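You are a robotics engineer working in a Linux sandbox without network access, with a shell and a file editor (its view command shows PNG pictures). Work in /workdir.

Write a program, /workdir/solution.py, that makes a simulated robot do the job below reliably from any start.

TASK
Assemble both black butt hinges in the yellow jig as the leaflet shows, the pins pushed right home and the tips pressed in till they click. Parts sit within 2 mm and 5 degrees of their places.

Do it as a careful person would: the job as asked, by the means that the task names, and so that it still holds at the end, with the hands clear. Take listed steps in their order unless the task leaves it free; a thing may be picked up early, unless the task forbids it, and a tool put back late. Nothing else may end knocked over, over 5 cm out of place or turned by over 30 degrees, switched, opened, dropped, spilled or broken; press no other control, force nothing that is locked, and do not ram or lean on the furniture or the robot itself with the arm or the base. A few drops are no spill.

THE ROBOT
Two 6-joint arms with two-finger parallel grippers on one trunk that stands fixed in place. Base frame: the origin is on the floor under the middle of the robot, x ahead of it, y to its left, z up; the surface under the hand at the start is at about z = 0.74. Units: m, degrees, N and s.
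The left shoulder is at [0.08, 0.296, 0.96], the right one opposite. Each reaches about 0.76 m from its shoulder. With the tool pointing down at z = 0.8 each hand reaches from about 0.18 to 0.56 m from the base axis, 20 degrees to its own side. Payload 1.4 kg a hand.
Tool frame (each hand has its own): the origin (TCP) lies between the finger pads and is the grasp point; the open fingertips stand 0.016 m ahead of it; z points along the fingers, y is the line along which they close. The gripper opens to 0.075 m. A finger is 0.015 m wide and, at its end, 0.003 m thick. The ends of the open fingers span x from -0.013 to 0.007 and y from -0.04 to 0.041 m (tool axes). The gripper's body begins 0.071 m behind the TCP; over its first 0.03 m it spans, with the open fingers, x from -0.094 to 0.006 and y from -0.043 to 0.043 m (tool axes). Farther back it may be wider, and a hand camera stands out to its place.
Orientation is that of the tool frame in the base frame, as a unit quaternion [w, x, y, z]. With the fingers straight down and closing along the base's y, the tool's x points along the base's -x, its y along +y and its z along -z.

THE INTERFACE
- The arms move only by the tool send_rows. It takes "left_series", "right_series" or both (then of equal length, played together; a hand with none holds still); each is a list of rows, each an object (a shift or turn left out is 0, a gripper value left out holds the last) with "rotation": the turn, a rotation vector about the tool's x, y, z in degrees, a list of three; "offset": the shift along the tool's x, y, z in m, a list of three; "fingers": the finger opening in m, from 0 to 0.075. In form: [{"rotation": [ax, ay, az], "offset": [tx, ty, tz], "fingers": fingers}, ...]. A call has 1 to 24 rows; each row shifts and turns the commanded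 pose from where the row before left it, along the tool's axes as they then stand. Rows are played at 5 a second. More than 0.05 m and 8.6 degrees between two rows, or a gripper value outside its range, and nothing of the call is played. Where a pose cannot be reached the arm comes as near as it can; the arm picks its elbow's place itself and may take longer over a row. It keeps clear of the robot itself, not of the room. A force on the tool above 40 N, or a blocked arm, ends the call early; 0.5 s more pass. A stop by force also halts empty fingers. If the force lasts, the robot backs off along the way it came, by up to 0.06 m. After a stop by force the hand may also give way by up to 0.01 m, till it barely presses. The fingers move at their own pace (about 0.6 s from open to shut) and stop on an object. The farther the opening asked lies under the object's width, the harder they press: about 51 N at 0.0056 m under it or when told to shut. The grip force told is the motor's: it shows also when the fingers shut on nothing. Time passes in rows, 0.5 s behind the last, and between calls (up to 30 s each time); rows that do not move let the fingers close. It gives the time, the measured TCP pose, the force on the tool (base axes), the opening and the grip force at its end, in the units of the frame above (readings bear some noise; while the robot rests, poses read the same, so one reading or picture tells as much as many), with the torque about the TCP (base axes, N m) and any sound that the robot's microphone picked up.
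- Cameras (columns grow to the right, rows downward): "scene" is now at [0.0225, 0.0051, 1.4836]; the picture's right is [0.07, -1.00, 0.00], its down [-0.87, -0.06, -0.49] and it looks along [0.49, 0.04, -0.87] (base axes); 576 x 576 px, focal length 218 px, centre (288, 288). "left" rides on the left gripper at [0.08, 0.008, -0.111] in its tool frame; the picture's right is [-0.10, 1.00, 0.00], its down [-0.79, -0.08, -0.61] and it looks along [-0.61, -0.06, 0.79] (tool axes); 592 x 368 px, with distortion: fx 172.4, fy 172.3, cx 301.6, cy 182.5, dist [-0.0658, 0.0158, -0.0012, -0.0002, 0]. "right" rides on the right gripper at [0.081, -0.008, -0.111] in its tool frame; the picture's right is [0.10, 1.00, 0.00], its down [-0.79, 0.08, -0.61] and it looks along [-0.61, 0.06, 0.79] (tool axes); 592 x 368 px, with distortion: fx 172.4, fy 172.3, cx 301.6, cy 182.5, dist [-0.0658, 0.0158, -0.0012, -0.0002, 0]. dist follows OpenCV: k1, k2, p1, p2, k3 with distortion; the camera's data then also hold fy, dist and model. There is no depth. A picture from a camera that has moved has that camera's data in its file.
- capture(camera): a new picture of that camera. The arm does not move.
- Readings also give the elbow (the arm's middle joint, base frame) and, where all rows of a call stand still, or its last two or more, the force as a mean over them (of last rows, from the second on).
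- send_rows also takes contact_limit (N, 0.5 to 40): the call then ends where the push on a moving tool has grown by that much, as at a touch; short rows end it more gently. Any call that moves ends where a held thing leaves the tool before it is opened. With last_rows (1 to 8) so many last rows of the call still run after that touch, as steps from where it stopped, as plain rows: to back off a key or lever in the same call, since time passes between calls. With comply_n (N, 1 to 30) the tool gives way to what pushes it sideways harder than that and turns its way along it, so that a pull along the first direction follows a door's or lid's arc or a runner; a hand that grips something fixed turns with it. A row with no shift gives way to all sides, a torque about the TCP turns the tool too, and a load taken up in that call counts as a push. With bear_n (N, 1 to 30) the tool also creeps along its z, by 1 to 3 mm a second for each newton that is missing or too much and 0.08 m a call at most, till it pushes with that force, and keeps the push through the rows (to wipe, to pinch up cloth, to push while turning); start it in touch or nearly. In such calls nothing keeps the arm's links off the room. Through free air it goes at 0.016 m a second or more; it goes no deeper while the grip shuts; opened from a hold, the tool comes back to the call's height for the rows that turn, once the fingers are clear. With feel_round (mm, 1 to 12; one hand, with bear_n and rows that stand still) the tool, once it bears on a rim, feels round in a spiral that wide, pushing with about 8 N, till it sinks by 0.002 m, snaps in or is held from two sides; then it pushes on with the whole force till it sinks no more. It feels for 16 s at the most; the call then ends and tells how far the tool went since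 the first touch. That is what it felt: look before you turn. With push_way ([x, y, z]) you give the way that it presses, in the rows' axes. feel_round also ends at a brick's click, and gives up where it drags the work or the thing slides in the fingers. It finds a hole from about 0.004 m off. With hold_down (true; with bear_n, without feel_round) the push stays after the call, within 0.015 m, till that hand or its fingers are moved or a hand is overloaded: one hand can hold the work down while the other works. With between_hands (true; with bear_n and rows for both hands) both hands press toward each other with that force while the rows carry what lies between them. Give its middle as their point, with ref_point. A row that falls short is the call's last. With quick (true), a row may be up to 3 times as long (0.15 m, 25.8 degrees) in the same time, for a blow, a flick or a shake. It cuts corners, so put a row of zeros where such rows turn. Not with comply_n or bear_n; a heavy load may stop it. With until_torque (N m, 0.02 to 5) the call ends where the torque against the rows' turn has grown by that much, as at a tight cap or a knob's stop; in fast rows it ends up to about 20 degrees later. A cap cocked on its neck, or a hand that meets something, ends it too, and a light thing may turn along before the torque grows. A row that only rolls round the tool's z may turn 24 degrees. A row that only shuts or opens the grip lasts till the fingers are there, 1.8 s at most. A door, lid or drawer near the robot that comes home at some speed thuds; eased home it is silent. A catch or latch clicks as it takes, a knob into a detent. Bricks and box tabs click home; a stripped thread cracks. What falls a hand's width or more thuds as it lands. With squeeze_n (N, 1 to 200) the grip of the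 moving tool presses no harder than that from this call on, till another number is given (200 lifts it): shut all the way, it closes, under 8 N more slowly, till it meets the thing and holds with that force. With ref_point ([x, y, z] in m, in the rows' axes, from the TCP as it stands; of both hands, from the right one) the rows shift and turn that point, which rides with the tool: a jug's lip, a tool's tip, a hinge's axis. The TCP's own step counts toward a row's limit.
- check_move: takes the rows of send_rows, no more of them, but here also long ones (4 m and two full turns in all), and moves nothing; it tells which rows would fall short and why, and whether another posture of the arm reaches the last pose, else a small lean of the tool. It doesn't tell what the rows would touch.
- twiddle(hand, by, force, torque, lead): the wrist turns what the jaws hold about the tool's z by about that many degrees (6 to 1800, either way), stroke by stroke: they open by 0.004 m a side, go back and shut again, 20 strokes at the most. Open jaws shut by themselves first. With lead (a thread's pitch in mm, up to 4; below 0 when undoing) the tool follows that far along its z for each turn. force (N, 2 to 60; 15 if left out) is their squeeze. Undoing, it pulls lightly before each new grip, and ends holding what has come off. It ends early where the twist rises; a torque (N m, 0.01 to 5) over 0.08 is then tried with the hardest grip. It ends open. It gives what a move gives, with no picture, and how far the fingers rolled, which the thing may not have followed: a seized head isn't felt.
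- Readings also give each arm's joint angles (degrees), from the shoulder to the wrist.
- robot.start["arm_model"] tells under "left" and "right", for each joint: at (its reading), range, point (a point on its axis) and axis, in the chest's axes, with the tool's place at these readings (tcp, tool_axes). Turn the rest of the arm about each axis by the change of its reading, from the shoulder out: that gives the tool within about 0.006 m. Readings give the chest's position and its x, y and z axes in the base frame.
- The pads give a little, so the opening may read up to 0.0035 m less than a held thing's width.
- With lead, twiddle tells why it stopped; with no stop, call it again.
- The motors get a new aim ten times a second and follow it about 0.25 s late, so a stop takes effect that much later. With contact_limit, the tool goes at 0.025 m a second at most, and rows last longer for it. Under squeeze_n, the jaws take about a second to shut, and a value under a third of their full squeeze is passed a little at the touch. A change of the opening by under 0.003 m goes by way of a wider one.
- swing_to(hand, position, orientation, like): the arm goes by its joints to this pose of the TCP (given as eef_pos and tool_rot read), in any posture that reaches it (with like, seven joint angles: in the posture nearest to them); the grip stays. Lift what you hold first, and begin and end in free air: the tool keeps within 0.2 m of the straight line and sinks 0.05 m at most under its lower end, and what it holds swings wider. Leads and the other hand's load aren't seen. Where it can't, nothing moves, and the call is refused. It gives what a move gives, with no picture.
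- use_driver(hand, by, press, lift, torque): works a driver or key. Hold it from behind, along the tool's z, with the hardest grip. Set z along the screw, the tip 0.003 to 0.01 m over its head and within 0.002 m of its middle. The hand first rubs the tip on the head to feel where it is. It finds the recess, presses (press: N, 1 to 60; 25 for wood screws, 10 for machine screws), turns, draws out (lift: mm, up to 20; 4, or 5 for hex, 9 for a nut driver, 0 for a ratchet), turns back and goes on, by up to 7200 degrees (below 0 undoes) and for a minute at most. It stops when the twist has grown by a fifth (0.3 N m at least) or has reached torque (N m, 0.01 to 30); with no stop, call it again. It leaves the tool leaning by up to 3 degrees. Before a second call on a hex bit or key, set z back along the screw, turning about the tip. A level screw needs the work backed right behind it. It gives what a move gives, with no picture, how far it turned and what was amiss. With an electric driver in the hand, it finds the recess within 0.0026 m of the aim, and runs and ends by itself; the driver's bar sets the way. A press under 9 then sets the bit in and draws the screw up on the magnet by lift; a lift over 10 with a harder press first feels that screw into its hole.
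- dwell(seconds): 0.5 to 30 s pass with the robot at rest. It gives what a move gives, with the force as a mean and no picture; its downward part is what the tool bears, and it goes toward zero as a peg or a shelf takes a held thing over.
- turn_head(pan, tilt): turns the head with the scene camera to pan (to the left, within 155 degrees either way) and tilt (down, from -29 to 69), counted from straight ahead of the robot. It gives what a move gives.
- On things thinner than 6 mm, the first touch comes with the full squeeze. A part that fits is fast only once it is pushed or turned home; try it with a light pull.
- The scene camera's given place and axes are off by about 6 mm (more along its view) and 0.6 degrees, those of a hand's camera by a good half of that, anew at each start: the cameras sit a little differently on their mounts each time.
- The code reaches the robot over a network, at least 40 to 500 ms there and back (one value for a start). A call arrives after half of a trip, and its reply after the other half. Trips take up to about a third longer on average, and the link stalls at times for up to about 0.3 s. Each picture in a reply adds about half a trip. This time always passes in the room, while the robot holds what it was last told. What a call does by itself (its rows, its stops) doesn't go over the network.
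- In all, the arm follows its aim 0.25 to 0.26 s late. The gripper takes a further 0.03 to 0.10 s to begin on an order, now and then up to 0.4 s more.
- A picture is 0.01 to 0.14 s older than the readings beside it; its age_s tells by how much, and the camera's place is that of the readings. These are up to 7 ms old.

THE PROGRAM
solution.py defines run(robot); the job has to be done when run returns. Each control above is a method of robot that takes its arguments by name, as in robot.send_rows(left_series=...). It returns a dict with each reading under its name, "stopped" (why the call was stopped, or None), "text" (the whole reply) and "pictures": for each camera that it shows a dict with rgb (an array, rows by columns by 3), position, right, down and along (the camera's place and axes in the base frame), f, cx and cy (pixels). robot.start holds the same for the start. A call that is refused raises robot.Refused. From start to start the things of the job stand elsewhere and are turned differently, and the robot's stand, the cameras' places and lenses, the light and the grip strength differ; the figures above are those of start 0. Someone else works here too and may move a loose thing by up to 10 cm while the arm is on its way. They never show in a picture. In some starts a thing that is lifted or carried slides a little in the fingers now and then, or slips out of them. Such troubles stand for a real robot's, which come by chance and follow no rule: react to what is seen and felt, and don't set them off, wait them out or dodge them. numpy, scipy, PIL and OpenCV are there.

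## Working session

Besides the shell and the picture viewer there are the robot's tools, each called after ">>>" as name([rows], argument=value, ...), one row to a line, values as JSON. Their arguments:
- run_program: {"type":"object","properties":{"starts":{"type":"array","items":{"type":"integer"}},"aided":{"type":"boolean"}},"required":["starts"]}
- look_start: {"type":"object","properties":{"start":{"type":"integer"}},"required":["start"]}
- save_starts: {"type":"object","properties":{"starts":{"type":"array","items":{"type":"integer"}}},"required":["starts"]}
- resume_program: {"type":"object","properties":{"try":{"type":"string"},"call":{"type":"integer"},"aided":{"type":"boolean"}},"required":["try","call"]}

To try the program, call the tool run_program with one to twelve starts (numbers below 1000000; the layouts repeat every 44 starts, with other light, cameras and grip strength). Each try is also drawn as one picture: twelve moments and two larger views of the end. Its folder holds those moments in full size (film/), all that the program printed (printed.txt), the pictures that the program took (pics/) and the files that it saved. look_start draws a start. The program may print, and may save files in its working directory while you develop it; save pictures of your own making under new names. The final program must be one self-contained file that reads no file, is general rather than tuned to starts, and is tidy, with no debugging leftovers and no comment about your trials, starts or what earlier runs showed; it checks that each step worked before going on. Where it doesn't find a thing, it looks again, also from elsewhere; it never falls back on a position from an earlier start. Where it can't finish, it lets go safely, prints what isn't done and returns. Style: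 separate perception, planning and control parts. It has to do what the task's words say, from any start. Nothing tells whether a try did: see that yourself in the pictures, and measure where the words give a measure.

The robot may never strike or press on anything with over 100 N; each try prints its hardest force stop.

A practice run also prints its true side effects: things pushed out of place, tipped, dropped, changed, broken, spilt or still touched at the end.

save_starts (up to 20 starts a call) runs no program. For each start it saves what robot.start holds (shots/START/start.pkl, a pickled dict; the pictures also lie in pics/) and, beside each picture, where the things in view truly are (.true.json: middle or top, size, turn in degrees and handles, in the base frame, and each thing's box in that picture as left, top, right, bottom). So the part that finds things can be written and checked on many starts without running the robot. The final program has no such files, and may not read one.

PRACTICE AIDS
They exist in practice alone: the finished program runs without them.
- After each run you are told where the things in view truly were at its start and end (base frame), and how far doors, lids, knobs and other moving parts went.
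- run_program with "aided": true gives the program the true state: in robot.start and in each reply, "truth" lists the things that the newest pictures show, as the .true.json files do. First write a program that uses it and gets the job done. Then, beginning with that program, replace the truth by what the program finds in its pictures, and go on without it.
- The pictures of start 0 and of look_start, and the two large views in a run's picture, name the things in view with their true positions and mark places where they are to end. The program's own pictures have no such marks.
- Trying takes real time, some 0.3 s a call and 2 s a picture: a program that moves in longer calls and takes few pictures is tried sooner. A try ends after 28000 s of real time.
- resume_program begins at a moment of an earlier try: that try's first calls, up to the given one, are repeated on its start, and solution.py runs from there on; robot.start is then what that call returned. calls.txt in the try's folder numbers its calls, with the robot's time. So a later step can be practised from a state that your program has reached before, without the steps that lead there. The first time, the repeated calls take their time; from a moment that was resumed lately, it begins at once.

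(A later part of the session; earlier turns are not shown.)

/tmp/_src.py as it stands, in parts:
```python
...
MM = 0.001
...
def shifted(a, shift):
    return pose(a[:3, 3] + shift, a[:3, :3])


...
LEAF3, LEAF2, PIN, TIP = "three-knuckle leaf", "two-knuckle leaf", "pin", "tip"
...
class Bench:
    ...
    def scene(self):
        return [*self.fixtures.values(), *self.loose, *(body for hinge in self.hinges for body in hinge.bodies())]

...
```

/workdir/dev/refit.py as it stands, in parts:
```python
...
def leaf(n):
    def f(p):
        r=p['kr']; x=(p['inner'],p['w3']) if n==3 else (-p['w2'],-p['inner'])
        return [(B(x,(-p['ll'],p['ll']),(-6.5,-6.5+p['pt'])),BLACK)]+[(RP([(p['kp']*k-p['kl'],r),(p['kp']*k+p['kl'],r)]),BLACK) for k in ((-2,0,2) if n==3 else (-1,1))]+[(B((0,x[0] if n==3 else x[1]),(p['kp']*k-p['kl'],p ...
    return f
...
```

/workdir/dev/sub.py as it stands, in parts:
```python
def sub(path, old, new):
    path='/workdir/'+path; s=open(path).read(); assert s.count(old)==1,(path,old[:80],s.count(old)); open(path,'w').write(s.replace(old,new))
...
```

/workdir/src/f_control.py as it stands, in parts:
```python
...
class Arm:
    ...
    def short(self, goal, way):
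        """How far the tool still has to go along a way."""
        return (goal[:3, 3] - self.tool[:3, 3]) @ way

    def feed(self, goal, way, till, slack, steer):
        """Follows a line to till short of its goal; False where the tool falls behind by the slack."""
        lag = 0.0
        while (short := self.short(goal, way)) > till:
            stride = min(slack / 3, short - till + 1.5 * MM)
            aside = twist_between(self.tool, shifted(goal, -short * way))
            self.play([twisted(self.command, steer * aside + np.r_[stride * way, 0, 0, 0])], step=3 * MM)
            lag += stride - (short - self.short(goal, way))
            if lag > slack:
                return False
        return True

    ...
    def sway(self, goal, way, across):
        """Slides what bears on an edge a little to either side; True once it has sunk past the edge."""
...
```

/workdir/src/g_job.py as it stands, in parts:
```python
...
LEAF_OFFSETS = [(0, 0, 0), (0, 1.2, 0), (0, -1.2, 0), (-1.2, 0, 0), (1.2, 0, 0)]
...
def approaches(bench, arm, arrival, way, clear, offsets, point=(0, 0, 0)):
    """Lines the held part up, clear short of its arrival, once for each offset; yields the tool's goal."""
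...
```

```bash
cd /workdir; sed -n 290,543p src/g_job.py; cat dev/full.py dev/harness.py dev/x8.py dev/build.py dev/nt.sh
```

```text
        for _ in range(3):
            sight(bench, arm, spot, firm)
            before = arm.command
            arm.settle(tool_for(aim, clear), within=0.7 + 1.5 * np.abs(way), tries=8, point=apply(arm.hold, point))
            if np.linalg.norm(twist_between(before, arm.command)[:3]) < 1.5 * MM:
                break
        yield tool_for(aim, 0)
        arm.reach(tool_for(aim, clear + 5 * MM), within=3, step=6 * MM)
    raise Trouble(f"the {arm.held.name} does not go into its place")


def lay_leaf(bench, arm, hinge, grip, arrival):
    leaf = arm.held
    off_the_wall = hinge.place[:3, 0] * (-0.4 if leaf.name == LEAF3 else 0.4) * MM
    for goal in approaches(bench, arm, shifted(arrival, off_the_wall), -Z, 15 * MM, LEAF_OFFSETS):
        arm.feed(goal, -Z, 0.5 * MM, 9 * MM, 0.4)
        if arm.short(goal, -Z) > 2.5 * MM and arm.sway(goal, -Z, hinge.place[:3, 1]):
            arm.feed(goal, -Z, 0.5 * MM, 9 * MM, 0.2)
        if arm.short(goal, -Z) < 3 * MM:
            break
    leaf.pose, hinge.parts[leaf.name] = hinge.seat(leaf.name), leaf
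    let_go(arm)


def insert_pin(bench, arm, hinge, grip, arrival):
    """Leads the pin halfway in, takes a new grip farther out on its head, and pushes it home."""
    pin, way = arm.held, arrival[:3, 1]
    for goal in approaches(bench, arm, arrival, way, PIN_LENGTH + 2 * MM, BORE_OFFSETS, PIN_LENGTH * Y):
        if arm.feed(goal, way, PIN_LENGTH - 9 * MM, 13 * MM, 0.5):
            break
    try:
        slide_in(arm, goal, way, 52 * MM)
        pin.pose = shifted(arrival, -arm.short(goal, way) * way)
        goal = shifted(arrival @ grip, -3.5 * MM * way - 0.4 * MM * Z)
        grip_anew(bench, arm, hinge, inverse(arrival) @ goal)
        slide_in(arm, goal, way, 4 * MM)
        arm.press(goal, way, arm.hold[:3, 3], PUSHES[PIN])
    except Trouble:
        if arm.gap > 1.5 * MM and arm.held:
            hinge.checked -= set(LEAVES)
            arm.reach(shifted(goal, -(PIN_LENGTH + 10 * MM) * way), within=5, step=6 * MM)
        if arm.held and (arm.gap > 1.5 * MM or arm.short(goal, way) > PIN_LENGTH - 20 * MM):
            raise
    pin.pose, hinge.parts[PIN] = shifted(arrival, -max(arm.short(goal, way), 0) * way), pin
    let_go(arm)


def grip_anew(bench, arm, hinge, grip):
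    """Lets the half-inserted pin settle in its bore, so that the fingers do not lever the hinge."""
    pin, arm.held = arm.held, None
    hinge.parts[PIN] = pin
    arm.fingers(STRADDLE)
    arm.reach(pin.pose @ grip, within=2, step=5 * MM)
    bench.look(arm, pin.pose[:3, 3], [Unknown(pin, spread(np.array([0.2, 2, 0.2]), 0.05))])
    arm.reach(pin.pose @ grip, within=(0.8, 1.5, 0.8), tries=8, step=5 * MM)
    arm.fingers(0.0)
    if arm.gap < 8 * MM:
        raise Trouble("the fingers did not close on the pin")
    arm.held, arm.hold = hinge.parts.pop(PIN), inverse(grip)


def slide_in(arm, goal, way, till):
    """Feeds the pin through the knuckles, easing it a little each time that it binds."""
    for nudge in ((0, 0, 0), (0, 0, -3), (3, 0, 3), (-6, 0, 0), (3, 0, 3), (0, 0, -3)):
        if any(nudge):
            arm.play([shifted(arm.command, np.array(nudge) * MM - 20 * MM * way)], step=5 * MM)
        if arm.feed(goal, way, till, 20 * MM, 0.4) or arm.short(goal, way) < till + 4 * MM:
            return
    raise Trouble("the pin jams in the knuckles")


def insert_tip(bench, arm, hinge, grip, arrival):
    """Presses the tip in till it clicks, or till it holds against a light pull."""
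    tip, way, clicks = arm.held, -arrival[:3, 1], arm.clicks
    for goal in approaches(bench, arm, arrival, way, STEM_LENGTH + 3 * MM, BORE_OFFSETS[:4], -STEM_LENGTH * Y):
        arm.feed(goal, way, 2 * MM, 9 * MM, 0.5)
        arm.press(goal, way, arm.hold[:3, 3], PUSHES[TIP])
        if arm.clicks > clicks or not arm.feed(shifted(goal, -8 * MM * way), -way, 0, 21 * MM, 0.3):
            break
    tip.pose, hinge.parts[TIP] = arrival, tip
    let_go(arm)


def push_home(bench, arm, hinge, name):
    """Sees whether a pin or tip is home, and while it is not, pushes it with the edges of the nearly shut fingers."""
    part, limit = hinge.parts[name], {PIN: 0.7 * MM, TIP: 0.2 * MM}[name]
    for push in range(4):
        if part.name == TIP or standing_out(hinge, name) < 10 * MM:
            if measure_head(bench, arm, hinge, name) < limit + push * 0.3 * MM:
                return
        if push == 3:
            raise Trouble(f"the {name} stays short of home")
        seat, out = hinge.seat(name), standing_out(hinge, name)
        way = -arm.side * seat[:3, 1]
        goal, touch = plan_push(arm.kinematics, arm.side, seat)
        travel(arm, shifted(goal, -(out + 9 * MM) * way), fingers=3 * MM)
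        bench.look(arm, seat[:3, 3])
        arm.reach(shifted(goal, -(out + 8 * MM) * way), within=(1, 2, 1.5), step=8 * MM)
        arm.feed(goal, way, -3 * MM, 9 * MM + out / 4, 0.6)
        met = arm.press(goal, way, touch, PUSHES[name], rock=3 * MM if push or name == TIP else 0)
        arm.reach(shifted(goal, -(out + 7 * MM) * way), within=4, step=8 * MM)
        part.pose = seat
        if not met:
            bench.give_up(hinge, name)
            raise Trouble(f"the {name} is no longer in the hinge")


def standing_out(hinge, name):
    """How far a pin or tip is thought to stand out from its seat."""
    return np.linalg.norm(hinge.parts[name].pose[:3, 3] - hinge.seat(name)[:3, 3])


# ======================================================================================
# The job: the checks
# ======================================================================================

def check_leaves(bench, arm, hinge):
    """Sees by their screw holes whether the leaves lie flat in the nest, from a second place if they do not seem to."""
    doubtful = [hinge.parts[name] for name in LEAVES if name in hinge.parts]
    for distance, shift in ((0.16, 20 * MM), (0.14, 0)):
        travel(arm, viewpoint(arm.kinematics, arm.side, apply(hinge.place, shift * Y), distance), fingers=OPEN)
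        picture = bench.look(arm, hinge.place[:3, 3]).picture
        for leaf in list(doubtful):
            offsets = hole_offsets(picture, leaf.at(hinge.place))
            near = np.all(np.abs(offsets[:, :2]) < np.array([2.8, 1.7]) * MM, axis=1)
            if near[:2].any() and near.sum() > 1:
                leaf.pose = hinge.place @ pose(np.median(offsets[near], axis=0))
                doubtful.remove(leaf)
                hinge.checked.add(leaf.name)
        if not doubtful:
            return
    for leaf in doubtful:
        bench.give_up(hinge, leaf.name)
    raise Trouble(f"the {doubtful[0].name} does not lie flat in its nest")


def measure_head(bench, arm, hinge, name):
    """How far the head of a pin or tip stands out from the end of its nest."""
    outward = arm.side * hinge.place[:3, 1]
    end = shifted(hinge.seat(name), -((hinge.parts[LEAF3].pose - hinge.place)[:3, 3] @ outward) * outward)
    travel(arm, viewpoint(arm.kinematics, arm.side, end[:3, 3] + 10 * MM * outward, 0.13), fingers=OPEN)
    gap = head_gap(bench.look(arm, end[:3, 3]).picture, end[:3, 3], outward)
    if gap < -3 * MM:
        raise Trouble("the hinge has moved in its nest")
    hinge.parts[name].pose = shifted(hinge.seat(name), max(gap, 0) * outward)
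    return gap


# ======================================================================================
# The job: the order of the steps
# ======================================================================================

class Hands:
    """The left hand serves the leaves and tips, the right the pins; only one is at the jig at a time."""

    def __init__(self, bench, left, right):
        self.bench, self.left, self.right, self.busy = bench, left, right, None

    def for_part(self, name):
        arm = self.right if name == PIN else self.left
        if self.busy is not arm:
            self.stand_by()
        self.busy = arm
        return arm

    def stand_by(self):
        if self.busy:
            rack = self.bench.fixtures[PIN_RACK if self.busy is self.right else TIP_RACK]
            travel(self.busy, viewpoint(self.busy.kinematics, self.busy.side, rack.pose[:3, 3], 0.26, wide=True), fingers=OPEN)
        self.busy = None


def do_step(bench, arm, hinge, name):
    if name not in hinge.parts:
        grip, arrival = fetch(bench, arm, name, hinge.seat(name))
        {PIN: insert_pin, TIP: insert_tip}.get(name, lay_leaf)(bench, arm, hinge, grip, arrival)
    if name in LEAVES:
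        check_leaves(bench, arm, hinge)
    else:
        push_home(bench, arm, hinge, name)
        hinge.checked.add(name)


def assemble(bench, hands, hinge):
    """Does the hinge's open steps in the leaflet's order, each till its check passes."""
    failures = dict.fromkeys(ORDER, 0)
    while name := next((name for name in ORDER if name not in hinge.checked), None):
        if failures[name] == ATTEMPTS:
            return
        try:
            do_step(bench, hands.for_part(name), hinge, name)
        except Trouble as trouble:
            print(f"{hinge.label} hinge, {name}: {trouble}")
            failures[name] += 1
            free_hand(bench, hands.busy)


def inspect(bench, hands):
    """Looks again at every head, and reopens the step of one that no longer sits home."""
    for name, hinge in itertools.product((TIP, PIN), bench.hinges):
        try:
            if name in hinge.checked and measure_head(bench, hands.for_part(name), hinge, name) > 2 * MM:
                raise Trouble("it is no longer home")
        except Trouble as trouble:
            print(f"{hinge.label} hinge, {name}: {trouble}")
            hinge.checked.discard(name)


def get_ready(robot, arm):
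    """Moves an arm out of the head's view, and calibrates its camera."""
    shots = [(Picture(robot.start["pictures"][arm.name]), arm.gap)]
    for place in ((0.27, 0.4, 0.97), (0.33, 0.44, 0.92), (0.24, 0.42, 1.0)):
        try:
            arm.swing(pose(np.multiply(place, (1, arm.side, 1)), DOWN))
            shots.append((arm.capture(), arm.gap))
            arm.mount = calibrate(inverse(arm.reading) @ shots[-1][0].pose, shots)
            return
        except Trouble as trouble:
            print(trouble)
    raise Trouble(f"the {arm.name} arm could not be made ready")


def find_bench(robot):
    for turn in (None, (0, 55), (-15, 62), (15, 62), (0, 67)):
        if turn:
            robot.turn_head(pan=turn[0], tilt=turn[1])
        try:
            return Bench(find_fixtures(Picture(robot.capture(camera="scene")["pictures"]["scene"])))
        except Trouble as trouble:
            print(trouble)
    raise Trouble("the jig and the holders were not found")


def finish(bench, hands):
    for hinge in bench.hinges:
        assemble(bench, hands, hinge)
    if all(len(hinge.checked) == len(ORDER) for hinge in bench.hinges):
        inspect(bench, hands)
        for hinge in bench.hinges:
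            assemble(bench, hands, hinge)
    undone = [f"{name} of the {hinge.label} hinge" for hinge in bench.hinges for name in ORDER if name not in hinge.checked]
    print("Not done: " + ", ".join(undone) if undone else "Both hinges are assembled.")
    hands.stand_by()


def run(robot):
    try:
        arms = [Arm(robot, name) for name in ("left", "right")]
        for arm in arms:
            get_ready(robot, arm)
        bench = find_bench(robot)
        finish(bench, Hands(bench, *arms))
    except (Trouble, robot.Refused) as trouble:
        print(f"Stopped: {trouble}")
_run, _feed, _head_gap, _press, _sway, _plan, _survey, _point, _for_part = run, Arm.feed, head_gap, Arm.press, Arm.sway, plan_transfer, Bench.survey, with_point_seen, Hands.for_part
MAXT = 5
class Abort(Exception): pass
def feed(self, goal, way, till, slack, steer):
    n = self.robot.n; ok = _feed(self, goal, way, till, slack, steer)
    say(f'   feed {ok} c{n}-{self.robot.n} short {self.short(goal, way) / MM:.1f} till {till / MM:.1f} miss', fmt(twist_between(goal, self.tool) * U), 'F', fmt(self.force), 'lead', fmt(twist_between(self.reading, self.command) * U, 0))
    if not ok and self.short(goal, way) > till + 2.5 * MM: SUM.append(f'{self.short(goal, way) / MM:.0f}!')
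    return ok
def trace(self, n, goal):
    err = self.error.predict(self.angles, self.travel)[0]; out = []
    for c in CALLS[n:]:
        r = c[3]
        if f'{self.name}_eef_pos' in r:
            out.append(fmt((np.array(r[f'{self.name}_eef_pos']) + err[:3] - goal[:3, 3]) * 1000) + 'F' + fmt(r[f'{self.name}_force'], 0) + (str(r.get('heard') or '')))
            if r.get('heard'): SUM.append(f'{r["heard"]}{abs(r[self.name + "_force"][1]):.0f}')
    return ' '.join(out)
def press(self, goal, *a, **k):
    n = len(CALLS); ok = _press(self, goal, *a, **k); say('   press', ok, trace(self, n, goal)); SUM.append('P'); return ok
def sway(self, goal, *a, **k):
    n = len(CALLS); ok = _sway(self, goal, *a, **k); say('   sway', ok, trace(self, n, goal)); SUM.append('sway' + '-+'[int(ok)]); return ok
def head_gap(*a):
    g = _head_gap(*a); say(f'   gap {g / MM:.2f}'); SUM.append(f'g{g / MM:.1f}'); return g
_holes = hole_offsets
def hole_offsets(p, leaf):
    o = _holes(p, leaf); say('   holes', leaf.name[:3], ' '.join(fmt(x[:2] * 1000) if np.isfinite(x[0]) else '-' for x in o)); return o
def with_point_seen(picture, pin, across):
    p = _point(picture, pin, across); say('   point', fmt((apply(p, PIN_LENGTH * Y) - apply(pin.pose, PIN_LENGTH * Y)) * 1000)); return p
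def plan_transfer(kin, sides, part, seat, obstacles):
    t0 = time.process_time(); plan = _plan(kin, sides, part, seat, obstacles)
    if not plan: say('   no plan', sides); SUM.append('noplan'); return plan
    grip, arrival = plan; z = grip[:3, 2]; z2 = (inverse(seat) @ arrival @ grip)[:3, 2]
    t = f'(s{np.arcsin(abs(z[1])) / DEG:.0f} l{np.arctan2(z[0], -z[2]) / DEG:.0f}>{np.arctan2(z2[0], -z2[2]) / DEG:.0f})'
    if part.name == LEAF2: SUM.append(t)
    say('   plan', t, sides, 'grip', fmt(grip[:3, 3] * 1000), f'strain {kin.strain(part.pose @ grip):.1f} {kin.strain(arrival @ grip):.1f} {time.process_time() - t0:.1f}s'); return plan
def survey(self, arm, name, point):
    t0 = time.process_time(); parts = _survey(self, arm, name, point)
    for b in parts:
        say('   see', b.name, fmt(b.centre() * 1000), 'yaw', round(heading(b.pose) / DEG, 1), 'tilt', round(np.arccos(min(b.pose[2, 2], 1)) / DEG, 1), self.in_slot(b), truth_of(self, arm.robot, b), f'{time.process_time() - t0:.1f}s')
        if not self.in_slot(b): SUM.append('stray')
    if not parts: SUM.append('none')
    return parts
def for_part(self, name):
    checkpoint(self.bench, self); say(f'=== {name} c{self.left.robot.n} t={self.left.robot.t}'); SUM.append('|' + {LEAF3: '3', LEAF2: '2'}.get(name, name[0]))
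    if sum(s.startswith('<') for s in SUM) > MAXT or self.left.robot.n > 1300: raise Abort()
    return _for_part(self, name)
_print = print
def say(*a): NOTES.append(' '.join(map(str, a)))
def print(*a):
    say('>>', *a); t = ' '.join(map(str, a))
    if 'left the tool' in t: t = 'SLIP' if not t.startswith('   !!') else '   **'
    SUM.append('<' + t[-300:].split('leaf: ')[-1].split('pin: ')[-1].split('tip: ')[-1] + '>') if not t.startswith(('   **', '   !!')) else None
Arm.feed, Arm.press, Arm.sway, Bench.survey, Hands.for_part = feed, press, sway, survey, for_part
@guarded
def _go(robot):
    try:
        if 'BLOB' in globals(): finish(*restore(robot, BLOB))
        else: _run(robot)
    except Abort: SUM.append('ABORT')
def run(robot):
    _go(robot); open('notes.txt', 'w').write('\n'.join(NOTES) + '\n'); _print(' '.join(SUM), f'calls={len(CALLS)} t={CALLS[-1][3].get("t")}')


# ---------------------------------------------------------------- dev harness
import pickle, time, traceback
LOOKS, CALLS, NOTES, SUM = [], [], [], []
U = np.array([1000] * 3 + [1 / DEG] * 3)
np.set_printoptions(suppress=True, linewidth=200)
def say(*a):
    print(*a)
def fmt(v, n=1):
    return '[' + ' '.join(f'{x:.{n}f}' for x in np.ravel(v)) + ']'
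class Spy:
    def __init__(s, robot):
        s.r = robot; s.start = robot.start; s.Refused = robot.Refused; s.n = 0; s.shot = None; s.t = 0; s.truth = None
    def __getattr__(s, name):
        def f(**k):
            r = getattr(s.r, name)(**k); s.n += 1; s.t = r.get('t', s.t)
            if name == 'capture': s.shot = r['pictures'][k['camera']]; s.truth = r.get('truth')
            CALLS.append((s.n, name, k, {a: b for a, b in r.items() if a != 'pictures'}))
            if r.get('stopped'): print(f'   !! call {s.n} stopped: {r["stopped"]}')
            for key in r:
                if 'sound' in key or 'heard' in key: print(f'   ** call {s.n} {key}: {r[key]}')
            return r
        return f
def truth_of(bench, robot, b):
    """true middle minus believed middle, both from the jig"""
    things = [t for t in robot.truth or [] if b.name in t['name']]
    if not things: return ''
    jig = bench.fixtures[JIG].pose; true_jig = np.r_[np.round((jig[:2, 3] - (0.45, 0.03)) / 0.05) * 0.05 + (0.45, 0.03), TABLE_Z]
    own = np.array({LEAF3: (19.6, 0, 0), LEAF2: (-14.6, 0, 0), PIN: (0, 38, 0), TIP: (0, 5, 0)}[b.name]) * MM
    mine = apply(inverse(jig) @ b.pose, own) + true_jig
    t = min(things, key=lambda t: np.linalg.norm(t['centre'] - mine))
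    return f" TRUE{fmt((t['centre'] - true_jig) * 1000, 0)} err{fmt((mine - t['centre']) * 1000)} tilt{t['tilt']} z{t['foot_top_z']}"
_look = Bench.look
def look(self, arm, spot, unknowns=(), **k):
    unknowns = list(unknowns); tool0 = arm.tool; hold0 = arm.hold; t0 = time.process_time()
    cov = arm.error.predict(arm.angles, arm.travel)[1]
    before = [u.body.pose for u in unknowns]
    scene0 = [(b.name, b.pose) for b in self.scene()]
    rec = dict(arm=arm.name, tool0=tool0, cov=cov, mount=arm.mount, gap=arm.gap, reading=arm.reading, command=arm.command, angles=arm.angles, travel=arm.travel,
               scene0=scene0, held=arm.held and (arm.held.name, hold0), unknowns=[(u.body.name, u.mean, u.root, u.pivot) for u in unknowns],
               where=[f.name for f in traceback.extract_stack(limit=3)[:2] if f.name != 'sight'][-1], nloose=len(self.loose), force=arm.force, spot=spot, firm=k.get('firm', False))
    LOOKS.append(rec)
    try:
        view = _look(self, arm, spot, unknowns, **k)
    finally:
        rec['shot'] = arm.robot.shot; rec['call'] = arm.robot.n
    rec['tool'] = view.carrier.body.pose; rec['scene'] = [(b.name, b.pose) for b in view.scene[:-1]]
    rec['fitted'] = [(b.name, b.pose) for b in view.outlines]; rec['post'] = view.covariance
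    s = f'L{len(LOOKS)-1} c{arm.robot.n} {rec["where"]} {arm.name[0]} surprise{fmt(twist_between(tool0, rec["tool"]) * U)} sup ' + ' '.join(f'{view.support(b):.2f}/{o.weight.sum():.0f}' for b, o in view.outlines.items())
    for u, p in zip(unknowns, before): s += f' moved{fmt(twist_between(p, u.body.pose) * U)}'
    if arm.held:
        d = twist_between(rec['tool'] @ hold0, arm.held.pose) * U; s += f' slid{fmt(d)}'
        if np.linalg.norm(d[:3]) > 2 or np.abs(d[3:]).max() > 3: SUM.append(f'slid{np.linalg.norm(d[:3]):.0f}mm{np.linalg.norm(d[3:]):.0f}d@L{len(LOOKS)-1}')
    jig = self.fixtures[JIG].pose
    for b in [u.body for u in unknowns] + ([arm.held] if arm.held else []):
        own = inverse(jig) @ b.pose
        if np.abs(own[:2, 3]).max() < 0.17:
            nest = NESTS[np.argmin(np.abs(NESTS[:, 0] - own[0, 3]))]
            s += f' injig{fmt(twist_between(pose(nest), own) * U)}'
    rec['truth'] = arm.robot.truth
    for b in ([arm.held] if arm.held else []) + [u.body for u in unknowns]:
        s += truth_of(self, arm.robot, b)
    rec['line'] = s; say(s + f' {time.process_time() - t0:.1f}s')
    return view
Bench.look = look
def state_of(bench, hands):
    arms = [hands.left, hands.right]
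    return dict(fixtures={n: b.pose for n, b in bench.fixtures.items()}, loose=[(b.name, b.pose) for b in bench.loose], lost=bench.lost, taken=bench.taken_from,
                hinges=[({n: b.pose for n, b in h.parts.items()}, h.checked) for h in bench.hinges], busy=hands.busy and arms.index(hands.busy),
                arms=[dict(kin=a.kinematics.__dict__, err={k: v for k, v in a.error.__dict__.items() if k != 'kinematics'}, held=a.held and (a.held.name, a.held.pose),
                           rest={k: v for k, v in a.__dict__.items() if k not in ('robot', 'kinematics', 'error', 'held', 'reply')}) for a in arms])
STATES = {}
def checkpoint(bench, hands):
    n = hands.left.robot.n; STATES[str(n)] = pickle.dumps(state_of(bench, hands))
def restore(robot, blob):
    st = pickle.loads(blob); bench = Bench({n: body_of(n, p) for n, p in st['fixtures'].items()})
    bench.loose = [body_of(*b) for b in st['loose']]; bench.lost = st['lost']; bench.taken_from = st.get('taken'); arms = []
    for h, (parts, checked) in zip(bench.hinges, st['hinges']): h.parts = {n: body_of(n, p) for n, p in parts.items()}; h.checked = checked
    for d in st['arms']:
        a = Arm.__new__(Arm); a.__dict__.update(d['rest']); a.robot = robot; a.__dict__.setdefault('lead', np.zeros(6))
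        a.kinematics = Kinematics.__new__(Kinematics); a.kinematics.__dict__.update(d['kin'])
        a.error = ArmError(a.kinematics); a.error.__dict__.update(d['err']); a.held = d['held'] and body_of(*d['held']); arms.append(a)
    hands = Hands(bench, *arms); hands.busy = None if st['busy'] is None else arms[st['busy']]
    return bench, hands
def guarded(body):
    def run(robot):
        try:
            body(Spy(robot))
        except Exception:
            print(traceback.format_exc()[-1200:])
        finally:
            pickle.dump(dict(looks=LOOKS, calls=CALLS, states=STATES, notes=NOTES), open('log.pkl', 'wb'))
    return run
@guarded
def _go(robot):
    arms = [Arm(robot, name) for name in ("left", "right")]
    for arm in arms: get_ready(robot, arm)
    bench = find_bench(robot); out = []
    for arm, name in ((arms[0], LEAF3), (arms[1], PIN)):
        bench.survey(arm, name, bench.fixtures[HOLDERS[name]].pose[:3, 3])
        l = LOOKS[-1]['line']; out.append(l[l.index('surprise') + 8:l.index(' sup') + 14])
    for b in bench.loose: out.append(b.name[:3] + ('' if bench.in_slot(b) else '*'))
    _print(' '.join(out))
_print = print
def say(*a): NOTES.append(' '.join(map(str, a)))
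def run(robot): _go(robot)
# usage: build.py [experiment.py [run_dir checkpoint]] | final
import sys, base64, zlib; sys.path.insert(0,'/workdir/dev')
from lib import *
s=source()
if sys.argv[1]!='final':
    s+=open('/workdir/dev/harness.py').read()
    if len(sys.argv)>2:
        blob=pickle.load(open(sys.argv[2]+'/log.pkl','rb'))['states'][sys.argv[3]]
        st=pickle.loads(blob)
        s+='\nimport base64, zlib\nBLOB=zlib.decompress(base64.b64decode(%r))\n'%base64.b64encode(zlib.compress(blob)).decode()
    s+='\n'+open(sys.argv[1]).read()
open('/workdir/solution.py','w').write(s); compile(s,'solution.py','exec'); print(len(s))
#!/bin/bash
# usage: nt.sh run 'sed range' [width]
sed 's/ tilt90 z\[[^]]*\]//g; s/ [0-9.]*s$//; s/surprise[^]]*]//; s/three-knuckle leaf/3k/g; s/two-knuckle leaf/2k/g; s/approaches/appr/; s/\.0 / /g' /workdir/runs/$1*/notes.txt | sed -n "$2" | cut -c1-${3:-240}
```

```bash
cd /workdir; cat dev/sub.py; python3 - <<'E'
import sys; sys.path.insert(0,'dev')
from sub import *
p='src/g_job.py'
sub(p,'''    off_the_wall = hinge.place[:3, 0] * (-0.4 if leaf.name == LEAF3 else 0.4) * MM
    for goal in approaches(bench, arm, shifted(arrival, off_the_wall), -Z, 15 * MM, LEAF_OFFSETS):
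        arm.feed(goal, -Z, 0.5 * MM, 9 * MM, 0.4)
        if arm.short(goal, -Z) > 2.5 * MM and arm.sway(goal, -Z, hinge.place[:3, 1]):
            arm.feed(goal, -Z, 0.5 * MM, 9 * MM, 0.2)
''','''    clearance = hinge.place[:3, :3] @ ((-0.4, 0, 0) if leaf.name == LEAF3 else (0.4, 0.6, 0)) * MM
    for goal in approaches(bench, arm, shifted(arrival, clearance), -Z, 15 * MM, LEAF_OFFSETS):
        arm.feed(goal, -Z, 0.5 * MM, 15 * MM, 0.4)
        if arm.short(goal, -Z) > 2.5 * MM and arm.sway(goal, -Z, hinge.place[:3, 1]):
            arm.feed(goal, -Z, 0.5 * MM, 12 * MM, 0.2)
''')
p='src/f_control.py'
sub(p,'stride = min(slack / 3, short - till + 1.5 * MM)','stride = min(slack / 3, 3 * MM + short / 15, short - till + 1.5 * MM)')
E
python3 dev/build.py dev/x8.py
```

```text
def sub(path, old, new):
    path='/workdir/'+path; s=open(path).read(); assert s.count(old)==1,(path,old[:80],s.count(old)); open(path,'w').write(s.replace(old,new))
def replace_def(path, start, new, end=None):
    """replace from the line starting with `start` up to the next def/class/comment at the same or lower indent"""
    path='/workdir/'+path; L=open(path).read().split('\n')
    i=[k for k,l in enumerate(L) if l.startswith(start)]; assert len(i)==1,(start,i); i=i[0]
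    ind=len(start)-len(start.lstrip()); j=i+1
    while j<len(L) and (not L[j].strip() or len(L[j])-len(L[j].lstrip())>ind): j+=1
    while not L[j-1].strip(): j-=1
    if not new.strip():
        while j<len(L) and not L[j].strip(): j+=1
        L[i:j]=[]
    else: L[i:j]=new.strip('\n').split('\n')
    open(path,'w').write('\n'.join(L))
95290
```

>>> run_program(starts=[100,101,102,103,104,105,106,107,108,109,110,111])

```text
start 100: the program ran to its end; ended at 18 s after 11 calls; force stops 0; side effects: none; picture: runs/024_start100/film.png
truly, at the start (base frame, m): three-knuckle leaf middle [0.447, 0.297, 0.764], turned 8.0 degrees; two-knuckle leaf middle [0.364, 0.297, 0.764], turned 179.0 degrees; button-head pin middle [0.381, -0.402, 0.764], turned 10.0 degrees; three-knuckle leaf middle [0.435, 0.163, 0.764], turned 8.0 degrees; two-knuckle leaf middle [0.364, 0.163, 0.764], turned 179.0 degrees; button-head pin middle [0.429, -0.402, 0.764], turned 10.0 degrees; button tip middle [0.265, 0.196, 0.763], turned 90.0 degrees; button tip middle [0.265, 0.14, 0.763], turned 90.0 degrees; leaflet middle [0.66, -0.096, 0.873], turned -86.0 degrees
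truly, at the end (base frame, m): three-knuckle leaf middle [0.447, 0.297, 0.764], turned 8.0 degrees; two-knuckle leaf middle [0.364, 0.297, 0.764], turned 179.0 degrees; button-head pin middle [0.381, -0.402, 0.764], turned 10.0 degrees; three-knuckle leaf middle [0.435, 0.163, 0.764], turned 8.0 degrees; two-knuckle leaf middle [0.364, 0.163, 0.764], turned 179.0 degrees; button-head pin middle [0.429, -0.402, 0.764], turned 10.0 degrees; button tip middle [0.265, 0.196, 0.763], turned 90.0 degrees; button tip middle [0.265, 0.14, 0.763], turned 90.0 degrees; leaflet middle [0.66, -0.096, 0.873], turned -86.0 degrees
[-0.2 -1.3 -0.3 0.5 -0.2 -0.1] sup 0.92/184 [1.3 -9.7 1.0 2.0 2.4 -3.4] sup 0.93/138 two two thr thr* pin pin

start 101: the program ran to its end; ended at 16 s after 9 calls; force stops 0; side effects: none; picture: runs/024_start101/film.png
truly, at the start (base frame, m): three-knuckle leaf middle [0.597, 0.347, 0.764], turned 8.0 degrees; two-knuckle leaf middle [0.514, 0.347, 0.764], turned 179.0 degrees; button-head pin middle [0.531, -0.352, 0.764], turned 10.0 degrees; three-knuckle leaf middle [0.597, 0.213, 0.764], turned 8.0 degrees; two-knuckle leaf middle [0.514, 0.213, 0.764], turned 179.0 degrees; button-head pin middle [0.579, -0.352, 0.764], turned 10.0 degrees; button tip middle [0.415, 0.246, 0.763], turned 90.0 degrees; button tip middle [0.415, 0.19, 0.763], turned 90.0 degrees
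truly, at the end (base frame, m): three-knuckle leaf middle [0.597, 0.347, 0.764], turned 8.0 degrees; two-knuckle leaf middle [0.514, 0.347, 0.764], turned 179.0 degrees; button-head pin middle [0.531, -0.352, 0.764], turned 10.0 degrees; three-knuckle leaf middle [0.597, 0.213, 0.764], turned 8.0 degrees; two-knuckle leaf middle [0.514, 0.213, 0.764], turned 179.0 degrees; button-head pin middle [0.579, -0.352, 0.764], turned 10.0 degrees; button tip middle [0.415, 0.246, 0.763], turned 90.0 degrees; button tip middle [0.415, 0.19, 0.763], turned 90.0 degrees; leaflet middle [0.774, -0.015, 0.873], turned -88.0 degrees
[-8.7 -13.4 -0.8 0.2 0.3 0.2] sup 0.88/217 [-12.4 -15.8 -1.9 -0.7 -0.5 -1.2] sup 0.92/126 two two thr thr pin pin

start 102: the program ran to its end; ended at 19 s after 9 calls; force stops 0; side effects: none; picture: runs/024_start102/film.png
truly, at the start (base frame, m): three-knuckle leaf middle [0.497, 0.297, 0.764], turned 8.0 degrees; two-knuckle leaf middle [0.414, 0.297, 0.764], turned 179.0 degrees; button-head pin middle [0.431, -0.402, 0.764], turned 10.0 degrees; three-knuckle leaf middle [0.497, 0.163, 0.764], turned 8.0 degrees; two-knuckle leaf middle [0.414, 0.163, 0.764], turned 179.0 degrees; button-head pin middle [0.479, -0.402, 0.764], turned 10.0 degrees; button tip middle [0.315, 0.196, 0.763], turned 90.0 degrees; button tip middle [0.315, 0.14, 0.763], turned 90.0 degrees; leaflet middle [0.691, -0.067, 0.873], turned -97.0 degrees
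truly, at the end (base frame, m): three-knuckle leaf middle [0.497, 0.297, 0.764], turned 8.0 degrees; two-knuckle leaf middle [0.414, 0.297, 0.764], turned 179.0 degrees; button-head pin middle [0.431, -0.402, 0.764], turned 10.0 degrees; three-knuckle leaf middle [0.497, 0.163, 0.764], turned 8.0 degrees; two-knuckle leaf middle [0.414, 0.163, 0.764], turned 179.0 degrees; button-head pin middle [0.479, -0.402, 0.764], turned 10.0 degrees; leaflet middle [0.691, -0.067, 0.873], turned -97.0 degrees
[-3.4 5.4 -1.1 -0.4 0.9 2.6] sup 0.97/211 [0.4 5.0 1.0 -0.7 -0.6 -0.5] sup 0.84/140 two two thr thr pin pin

start 103: the program ran to its end; ended at 15 s after 9 calls; force stops 0; side effects: none; picture: runs/024_start103/film.png
truly, at the start (base frame, m): three-knuckle leaf middle [0.497, 0.347, 0.764], turned 8.0 degrees; two-knuckle leaf middle [0.414, 0.347, 0.764], turned 179.0 degrees; button-head pin middle [0.431, -0.352, 0.764], turned 10.0 degrees; three-knuckle leaf middle [0.494, 0.213, 0.764], turned 9.0 degrees; two-knuckle leaf middle [0.414, 0.213, 0.764], turned 179.0 degrees; button-head pin middle [0.479, -0.352, 0.764], turned 10.0 degrees; button tip middle [0.315, 0.246, 0.763], turned 90.0 degrees; button tip middle [0.315, 0.19, 0.763], turned 90.0 degrees
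truly, at the end (base frame, m): three-knuckle leaf middle [0.497, 0.347, 0.764], turned 8.0 degrees; two-knuckle leaf middle [0.414, 0.347, 0.764], turned 179.0 degrees; button-head pin middle [0.431, -0.352, 0.764], turned 10.0 degrees; three-knuckle leaf middle [0.494, 0.213, 0.764], turned 9.0 degrees; two-knuckle leaf middle [0.414, 0.213, 0.764], turned 179.0 degrees; button-head pin middle [0.479, -0.352, 0.764], turned 10.0 degrees; button tip middle [0.315, 0.246, 0.763], turned 90.0 degrees; button tip middle [0.315, 0.19, 0.763], turned 90.0 degrees; leaflet middle [0.721, -0.036, 0.873], turned -89.0 degrees
[5.6 1.9 1.0 2.3 -3.9 -0.1] sup 0.98/194 [5.4 3.0 0.2 -0.8 0.8 -0.6] sup 0.90/145 two two thr thr pin pin

start 104: the program ran to its end; ended at 17 s after 9 calls; force stops 0; side effects: none; picture: runs/024_start104/film.png
truly, at the start (base frame, m): three-knuckle leaf middle [0.547, 0.347, 0.764], turned 8.0 degrees; two-knuckle leaf middle [0.467, 0.348, 0.764], turned 176.0 degrees; button-head pin middle [0.481, -0.352, 0.764], turned 10.0 degrees; three-knuckle leaf middle [0.547, 0.213, 0.764], turned 8.0 degrees; two-knuckle leaf middle [0.464, 0.213, 0.764], turned 179.0 degrees; button-head pin middle [0.529, -0.352, 0.764], turned 10.0 degrees; button tip middle [0.365, 0.246, 0.763], turned 90.0 degrees; button tip middle [0.365, 0.19, 0.763], turned 90.0 degrees
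truly, at the end (base frame, m): three-knuckle leaf middle [0.547, 0.347, 0.764], turned 8.0 degrees; two-knuckle leaf middle [0.467, 0.348, 0.764], turned 176.0 degrees; button-head pin middle [0.481, -0.352, 0.764], turned 10.0 degrees; three-knuckle leaf middle [0.547, 0.213, 0.764], turned 8.0 degrees; two-knuckle leaf middle [0.464, 0.213, 0.764], turned 179.0 degrees; button-head pin middle [0.529, -0.352, 0.764], turned 10.0 degrees; button tip middle [0.365, 0.246, 0.763], turned 90.0 degrees; button tip middle [0.365, 0.19, 0.763], turned 90.0 degrees; leaflet middle [0.765, 0.071, 0.873], turned -93.0 degrees
[-1.9 -0.1 0.4 -0.2 -0.7 -0.5] sup 0.75/206 [-1.9 -1.9 0.3 -0.0 -0.3 -1.4] sup 0.85/142 two two thr thr pin pin

start 105: the program ran to its end; ended at 20 s after 11 calls; force stops 0; side effects: none; picture: runs/024_start105/film.png
truly, at the start (base frame, m): three-knuckle leaf middle [0.597, 0.247, 0.764], turned 8.0 degrees; two-knuckle leaf middle [0.514, 0.247, 0.764], turned 179.0 degrees; button-head pin middle [0.531, -0.452, 0.764], turned 10.0 degrees; three-knuckle leaf middle [0.581, 0.113, 0.764], turned 9.0 degrees; two-knuckle leaf middle [0.514, 0.113, 0.764], turned 179.0 degrees; button-head pin middle [0.579, -0.452, 0.764], turned 10.0 degrees; button tip middle [0.415, 0.146, 0.763], turned 90.0 degrees; button tip middle [0.415, 0.09, 0.763], turned 90.0 degrees; leaflet middle [0.772, -0.238, 0.873], turned -103.0 degrees
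truly, at the end (base frame, m): three-knuckle leaf middle [0.597, 0.247, 0.764], turned 8.0 degrees; two-knuckle leaf middle [0.514, 0.247, 0.764], turned 179.0 degrees; button-head pin middle [0.531, -0.452, 0.764], turned 10.0 degrees; three-knuckle leaf middle [0.581, 0.113, 0.764], turned 9.0 degrees; two-knuckle leaf middle [0.514, 0.113, 0.764], turned 179.0 degrees; button-head pin middle [0.579, -0.452, 0.764], turned 10.0 degrees; button tip middle [0.415, 0.146, 0.763], turned 90.0 degrees; button tip middle [0.415, 0.09, 0.763], turned 90.0 degrees; leaflet middle [0.772, -0.238, 0.873], turned -103.0 degrees
[-0.6 -1.5 0.4 0.2 -0.2 0.4] sup 0.78/196 [-13.6 -5.7 -4.0 1.3 -0.1 -1.4] sup 0.89/127 two two thr thr* pin pin

start 106: the program ran to its end; ended at 19 s after 11 calls; force stops 0; side effects: none; picture: runs/024_start106/film.png
truly, at the start (base frame, m): three-knuckle leaf middle [0.497, 0.347, 0.764], turned 8.0 degrees; two-knuckle leaf middle [0.414, 0.347, 0.764], turned 179.0 degrees; button-head pin middle [0.431, -0.352, 0.764], turned 10.0 degrees; three-knuckle leaf middle [0.489, 0.213, 0.764], turned 8.0 degrees; two-knuckle leaf middle [0.414, 0.213, 0.764], turned 179.0 degrees; button-head pin middle [0.479, -0.352, 0.764], turned 10.0 degrees; button tip middle [0.315, 0.246, 0.763], turned 90.0 degrees; button tip middle [0.315, 0.19, 0.763], turned 90.0 degrees; leaflet middle [0.703, -0.003, 0.873], turned -96.0 degrees
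truly, at the end (base frame, m): three-knuckle leaf middle [0.497, 0.347, 0.764], turned 8.0 degrees; two-knuckle leaf middle [0.414, 0.347, 0.764], turned 179.0 degrees; button-head pin middle [0.431, -0.352, 0.764], turned 10.0 degrees; three-knuckle leaf middle [0.489, 0.213, 0.764], turned 8.0 degrees; two-knuckle leaf middle [0.414, 0.213, 0.764], turned 179.0 degrees; button-head pin middle [0.479, -0.352, 0.764], turned 10.0 degrees; button tip middle [0.315, 0.246, 0.763], turned 90.0 degrees; button tip middle [0.315, 0.19, 0.763], turned 90.0 degrees; leaflet middle [0.703, -0.003, 0.873], turned -96.0 degrees
[-0.4 -2.5 -0.4 0.7 -0.0 0.1] sup 0.97/177 [6.0 8.3 0.8 0.5 -3.7 2.6] sup 0.94/153 two two thr* thr pin pin

start 107: the program ran to its end; ended at 17 s after 9 calls; force stops 0; side effects: none; picture: runs/024_start107/film.png
truly, at the start (base frame, m): three-knuckle leaf middle [0.497, 0.397, 0.764], turned 8.0 degrees; two-knuckle leaf middle [0.414, 0.397, 0.764], turned 179.0 degrees; button-head pin middle [0.431, -0.302, 0.764], turned 10.0 degrees; three-knuckle leaf middle [0.497, 0.263, 0.764], turned 8.0 degrees; two-knuckle leaf middle [0.414, 0.263, 0.764], turned 179.0 degrees; button-head pin middle [0.479, -0.302, 0.764], turned 10.0 degrees; button tip middle [0.315, 0.296, 0.763], turned 90.0 degrees; button tip middle [0.315, 0.24, 0.763], turned 90.0 degrees
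truly, at the end (base frame, m): three-knuckle leaf middle [0.497, 0.397, 0.764], turned 8.0 degrees; two-knuckle leaf middle [0.414, 0.397, 0.764], turned 179.0 degrees; button-head pin middle [0.431, -0.302, 0.764], turned 10.0 degrees; three-knuckle leaf middle [0.497, 0.263, 0.764], turned 8.0 degrees; two-knuckle leaf middle [0.414, 0.263, 0.764], turned 179.0 degrees; button-head pin middle [0.479, -0.302, 0.764], turned 10.0 degrees; leaflet middle [0.71, -0.017, 0.873], turned -86.0 degrees
[-7.3 -11.9 -0.4 -0.5 0.2 -2.4] sup 0.95/233 [-5.3 -7.0 -0.3 0.2 2.1 -0.1] sup 0.87/140 two two thr thr pin pin

start 108: the program ran to its end; ended at 16 s after 9 calls; force stops 0; side effects: none; picture: runs/024_start108/film.png
truly, at the start (base frame, m): three-knuckle leaf middle [0.497, 0.347, 0.764], turned 8.0 degrees; two-knuckle leaf middle [0.414, 0.347, 0.764], turned 179.0 degrees; button-head pin middle [0.431, -0.352, 0.764], turned 10.0 degrees; three-knuckle leaf middle [0.497, 0.213, 0.764], turned 8.0 degrees; two-knuckle leaf middle [0.414, 0.213, 0.764], turned 179.0 degrees; button-head pin middle [0.479, -0.352, 0.764], turned 10.0 degrees; button tip middle [0.315, 0.246, 0.763], turned 90.0 degrees; button tip middle [0.315, 0.19, 0.763], turned 90.0 degrees; leaflet middle [0.678, 0.032, 0.873], turned -83.0 degrees
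truly, at the end (base frame, m): three-knuckle leaf middle [0.497, 0.347, 0.764], turned 8.0 degrees; two-knuckle leaf middle [0.414, 0.347, 0.764], turned 179.0 degrees; button-head pin middle [0.431, -0.352, 0.764], turned 10.0 degrees; three-knuckle leaf middle [0.497, 0.213, 0.764], turned 8.0 degrees; two-knuckle leaf middle [0.414, 0.213, 0.764], turned 179.0 degrees; button-head pin middle [0.479, -0.352, 0.764], turned 10.0 degrees; leaflet middle [0.678, 0.032, 0.873], turned -83.0 degrees
[-0.5 -2.3 0.7 -0.7 -2.0 3.2] sup 0.92/192 [3.6 0.2 0.5 -1.6 0.0 -0.0] sup 0.89/144 two two thr thr pin pin

start 109: the program ran to its end; ended at 16 s after 9 calls; force stops 0; side effects: none; picture: runs/024_start109/film.png
truly, at the start (base frame, m): three-knuckle leaf middle [0.497, 0.347, 0.764], turned 8.0 degrees; two-knuckle leaf middle [0.414, 0.347, 0.764], turned 179.0 degrees; button-head pin middle [0.431, -0.352, 0.764], turned 10.0 degrees; three-knuckle leaf middle [0.497, 0.213, 0.764], turned 8.0 degrees; two-knuckle leaf middle [0.414, 0.213, 0.764], turned 179.0 degrees; button-head pin middle [0.479, -0.352, 0.764], turned 10.0 degrees; button tip middle [0.315, 0.246, 0.763], turned 90.0 degrees; button tip middle [0.315, 0.19, 0.763], turned 90.0 degrees; leaflet middle [0.695, -0.125, 0.873], turned -92.0 degrees
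truly, at the end (base frame, m): three-knuckle leaf middle [0.497, 0.347, 0.764], turned 8.0 degrees; two-knuckle leaf middle [0.414, 0.347, 0.764], turned 179.0 degrees; button-head pin middle [0.431, -0.352, 0.764], turned 10.0 degrees; three-knuckle leaf middle [0.497, 0.213, 0.764], turned 8.0 degrees; two-knuckle leaf middle [0.414, 0.213, 0.764], turned 179.0 degrees; button-head pin middle [0.479, -0.352, 0.764], turned 10.0 degrees; leaflet middle [0.695, -0.125, 0.873], turned -92.0 degrees
[-6.4 -2.4 0.4 -0.8 -0.2 -3.5] sup 0.96/205 [-6.3 -4.6 1.9 -0.4 -2.6 -2.9] sup 0.86/139 two two thr thr pin pin

start 110: the program ran to its end; ended at 15 s after 13 calls; force stops 0; side effects: none; picture: runs/024_start110/film.png
truly, at the start (base frame, m): three-knuckle leaf middle [0.497, 0.447, 0.764], turned 8.0 degrees; two-knuckle leaf middle [0.414, 0.447, 0.764], turned 179.0 degrees; button-head pin middle [0.431, -0.252, 0.764], turned 10.0 degrees; three-knuckle leaf middle [0.497, 0.313, 0.764], turned 8.0 degrees; two-knuckle leaf middle [0.408, 0.314, 0.764], turned 180.0 degrees; button-head pin middle [0.479, -0.252, 0.764], turned 10.0 degrees; button tip middle [0.315, 0.346, 0.763], turned 90.0 degrees; button tip middle [0.315, 0.29, 0.763], turned 90.0 degrees; leaflet middle [0.689, 0.061, 0.873], turned -100.0 degrees
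truly, at the end (base frame, m): three-knuckle leaf middle [0.497, 0.447, 0.764], turned 8.0 degrees; two-knuckle leaf middle [0.414, 0.447, 0.764], turned 179.0 degrees; button-head pin middle [0.431, -0.252, 0.764], turned 10.0 degrees; three-knuckle leaf middle [0.497, 0.313, 0.764], turned 8.0 degrees; two-knuckle leaf middle [0.408, 0.314, 0.764], turned 180.0 degrees; button-head pin middle [0.479, -0.252, 0.764], turned 10.0 degrees; button tip middle [0.315, 0.346, 0.763], turned 90.0 degrees; button tip middle [0.315, 0.29, 0.763], turned 90.0 degrees
the leaf tray is not to be seen
the leaf tray is not to be seen
the leaf tray is not to be seen
the leaf tray is not to be seen
the leaf tray is not to be seen
Traceback (most recent call last):
  File "solution.py", line 1899, in run
    body(Spy(robot))
    ~~~~^^^^^^^^^^^^
  File "solution.py", line 1910, in _go
    bench = find_bench(robot); out = []
  File "solution.py", line 1787, in find_bench
    raise Trouble("the jig and the holders were not found")
<run_path>.Trouble: the jig and the holders were not found

start 111: the program ran to its end; ended at 19 s after 11 calls; force stops 0; side effects: none; picture: runs/024_start111/film.png
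truly, at the start (base frame, m): three-knuckle leaf middle [0.597, 0.347, 0.764], turned 8.0 degrees; two-knuckle leaf middle [0.514, 0.347, 0.764], turned 179.0 degrees; button-head pin middle [0.531, -0.352, 0.764], turned 10.0 degrees; three-knuckle leaf middle [0.597, 0.213, 0.764], turned 8.0 degrees; two-knuckle leaf middle [0.514, 0.213, 0.764], turned 179.0 degrees; button-head pin middle [0.579, -0.352, 0.764], turned 10.0 degrees; button tip middle [0.415, 0.246, 0.763], turned 90.0 degrees; button tip middle [0.415, 0.19, 0.763], turned 90.0 degrees
truly, at the end (base frame, m): three-knuckle leaf middle [0.597, 0.347, 0.764], turned 8.0 degrees; two-knuckle leaf middle [0.514, 0.347, 0.764], turned 179.0 degrees; button-head pin middle [0.531, -0.352, 0.764], turned 10.0 degrees; three-knuckle leaf middle [0.597, 0.213, 0.764], turned 8.0 degrees; two-knuckle leaf middle [0.514, 0.213, 0.764], turned 179.0 degrees; button-head pin middle [0.579, -0.352, 0.764], turned 10.0 degrees; button tip middle [0.415, 0.246, 0.763], turned 90.0 degrees; button tip middle [0.415, 0.19, 0.763], turned 90.0 degrees; leaflet middle [0.771, -0.122, 0.873], turned -106.0 degrees
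[-8.2 -14.6 3.4 -1.9 -2.7 1.5] sup 0.70/201 [4.6 -3.0 -0.5 0.2 2.1 -0.1] sup 0.87/100 two two thr thr pin pin
```

```bash
cd /workdir; ls runs/024_start110/pics | head -20; python3 - <<'E'
import cv2,glob,numpy as np
fs=sorted(glob.glob('runs/024_start110/pics/*scene.png'))
ims=[cv2.imread(f)[100:420,60:460] for f in fs[:3]]
cv2.imwrite('/tmp/a.png',np.hstack(ims))
E
```

```text
000_left.json
000_left.png
000_right.json
000_right.png
000_scene.json
000_scene.png
002_left.json
002_left.png
004_right.json
004_right.png
005_scene.json
005_scene.png
007_scene.json
007_scene.png
009_scene.json
009_scene.png
011_scene.json
011_scene.png
013_scene.json
013_scene.png
```

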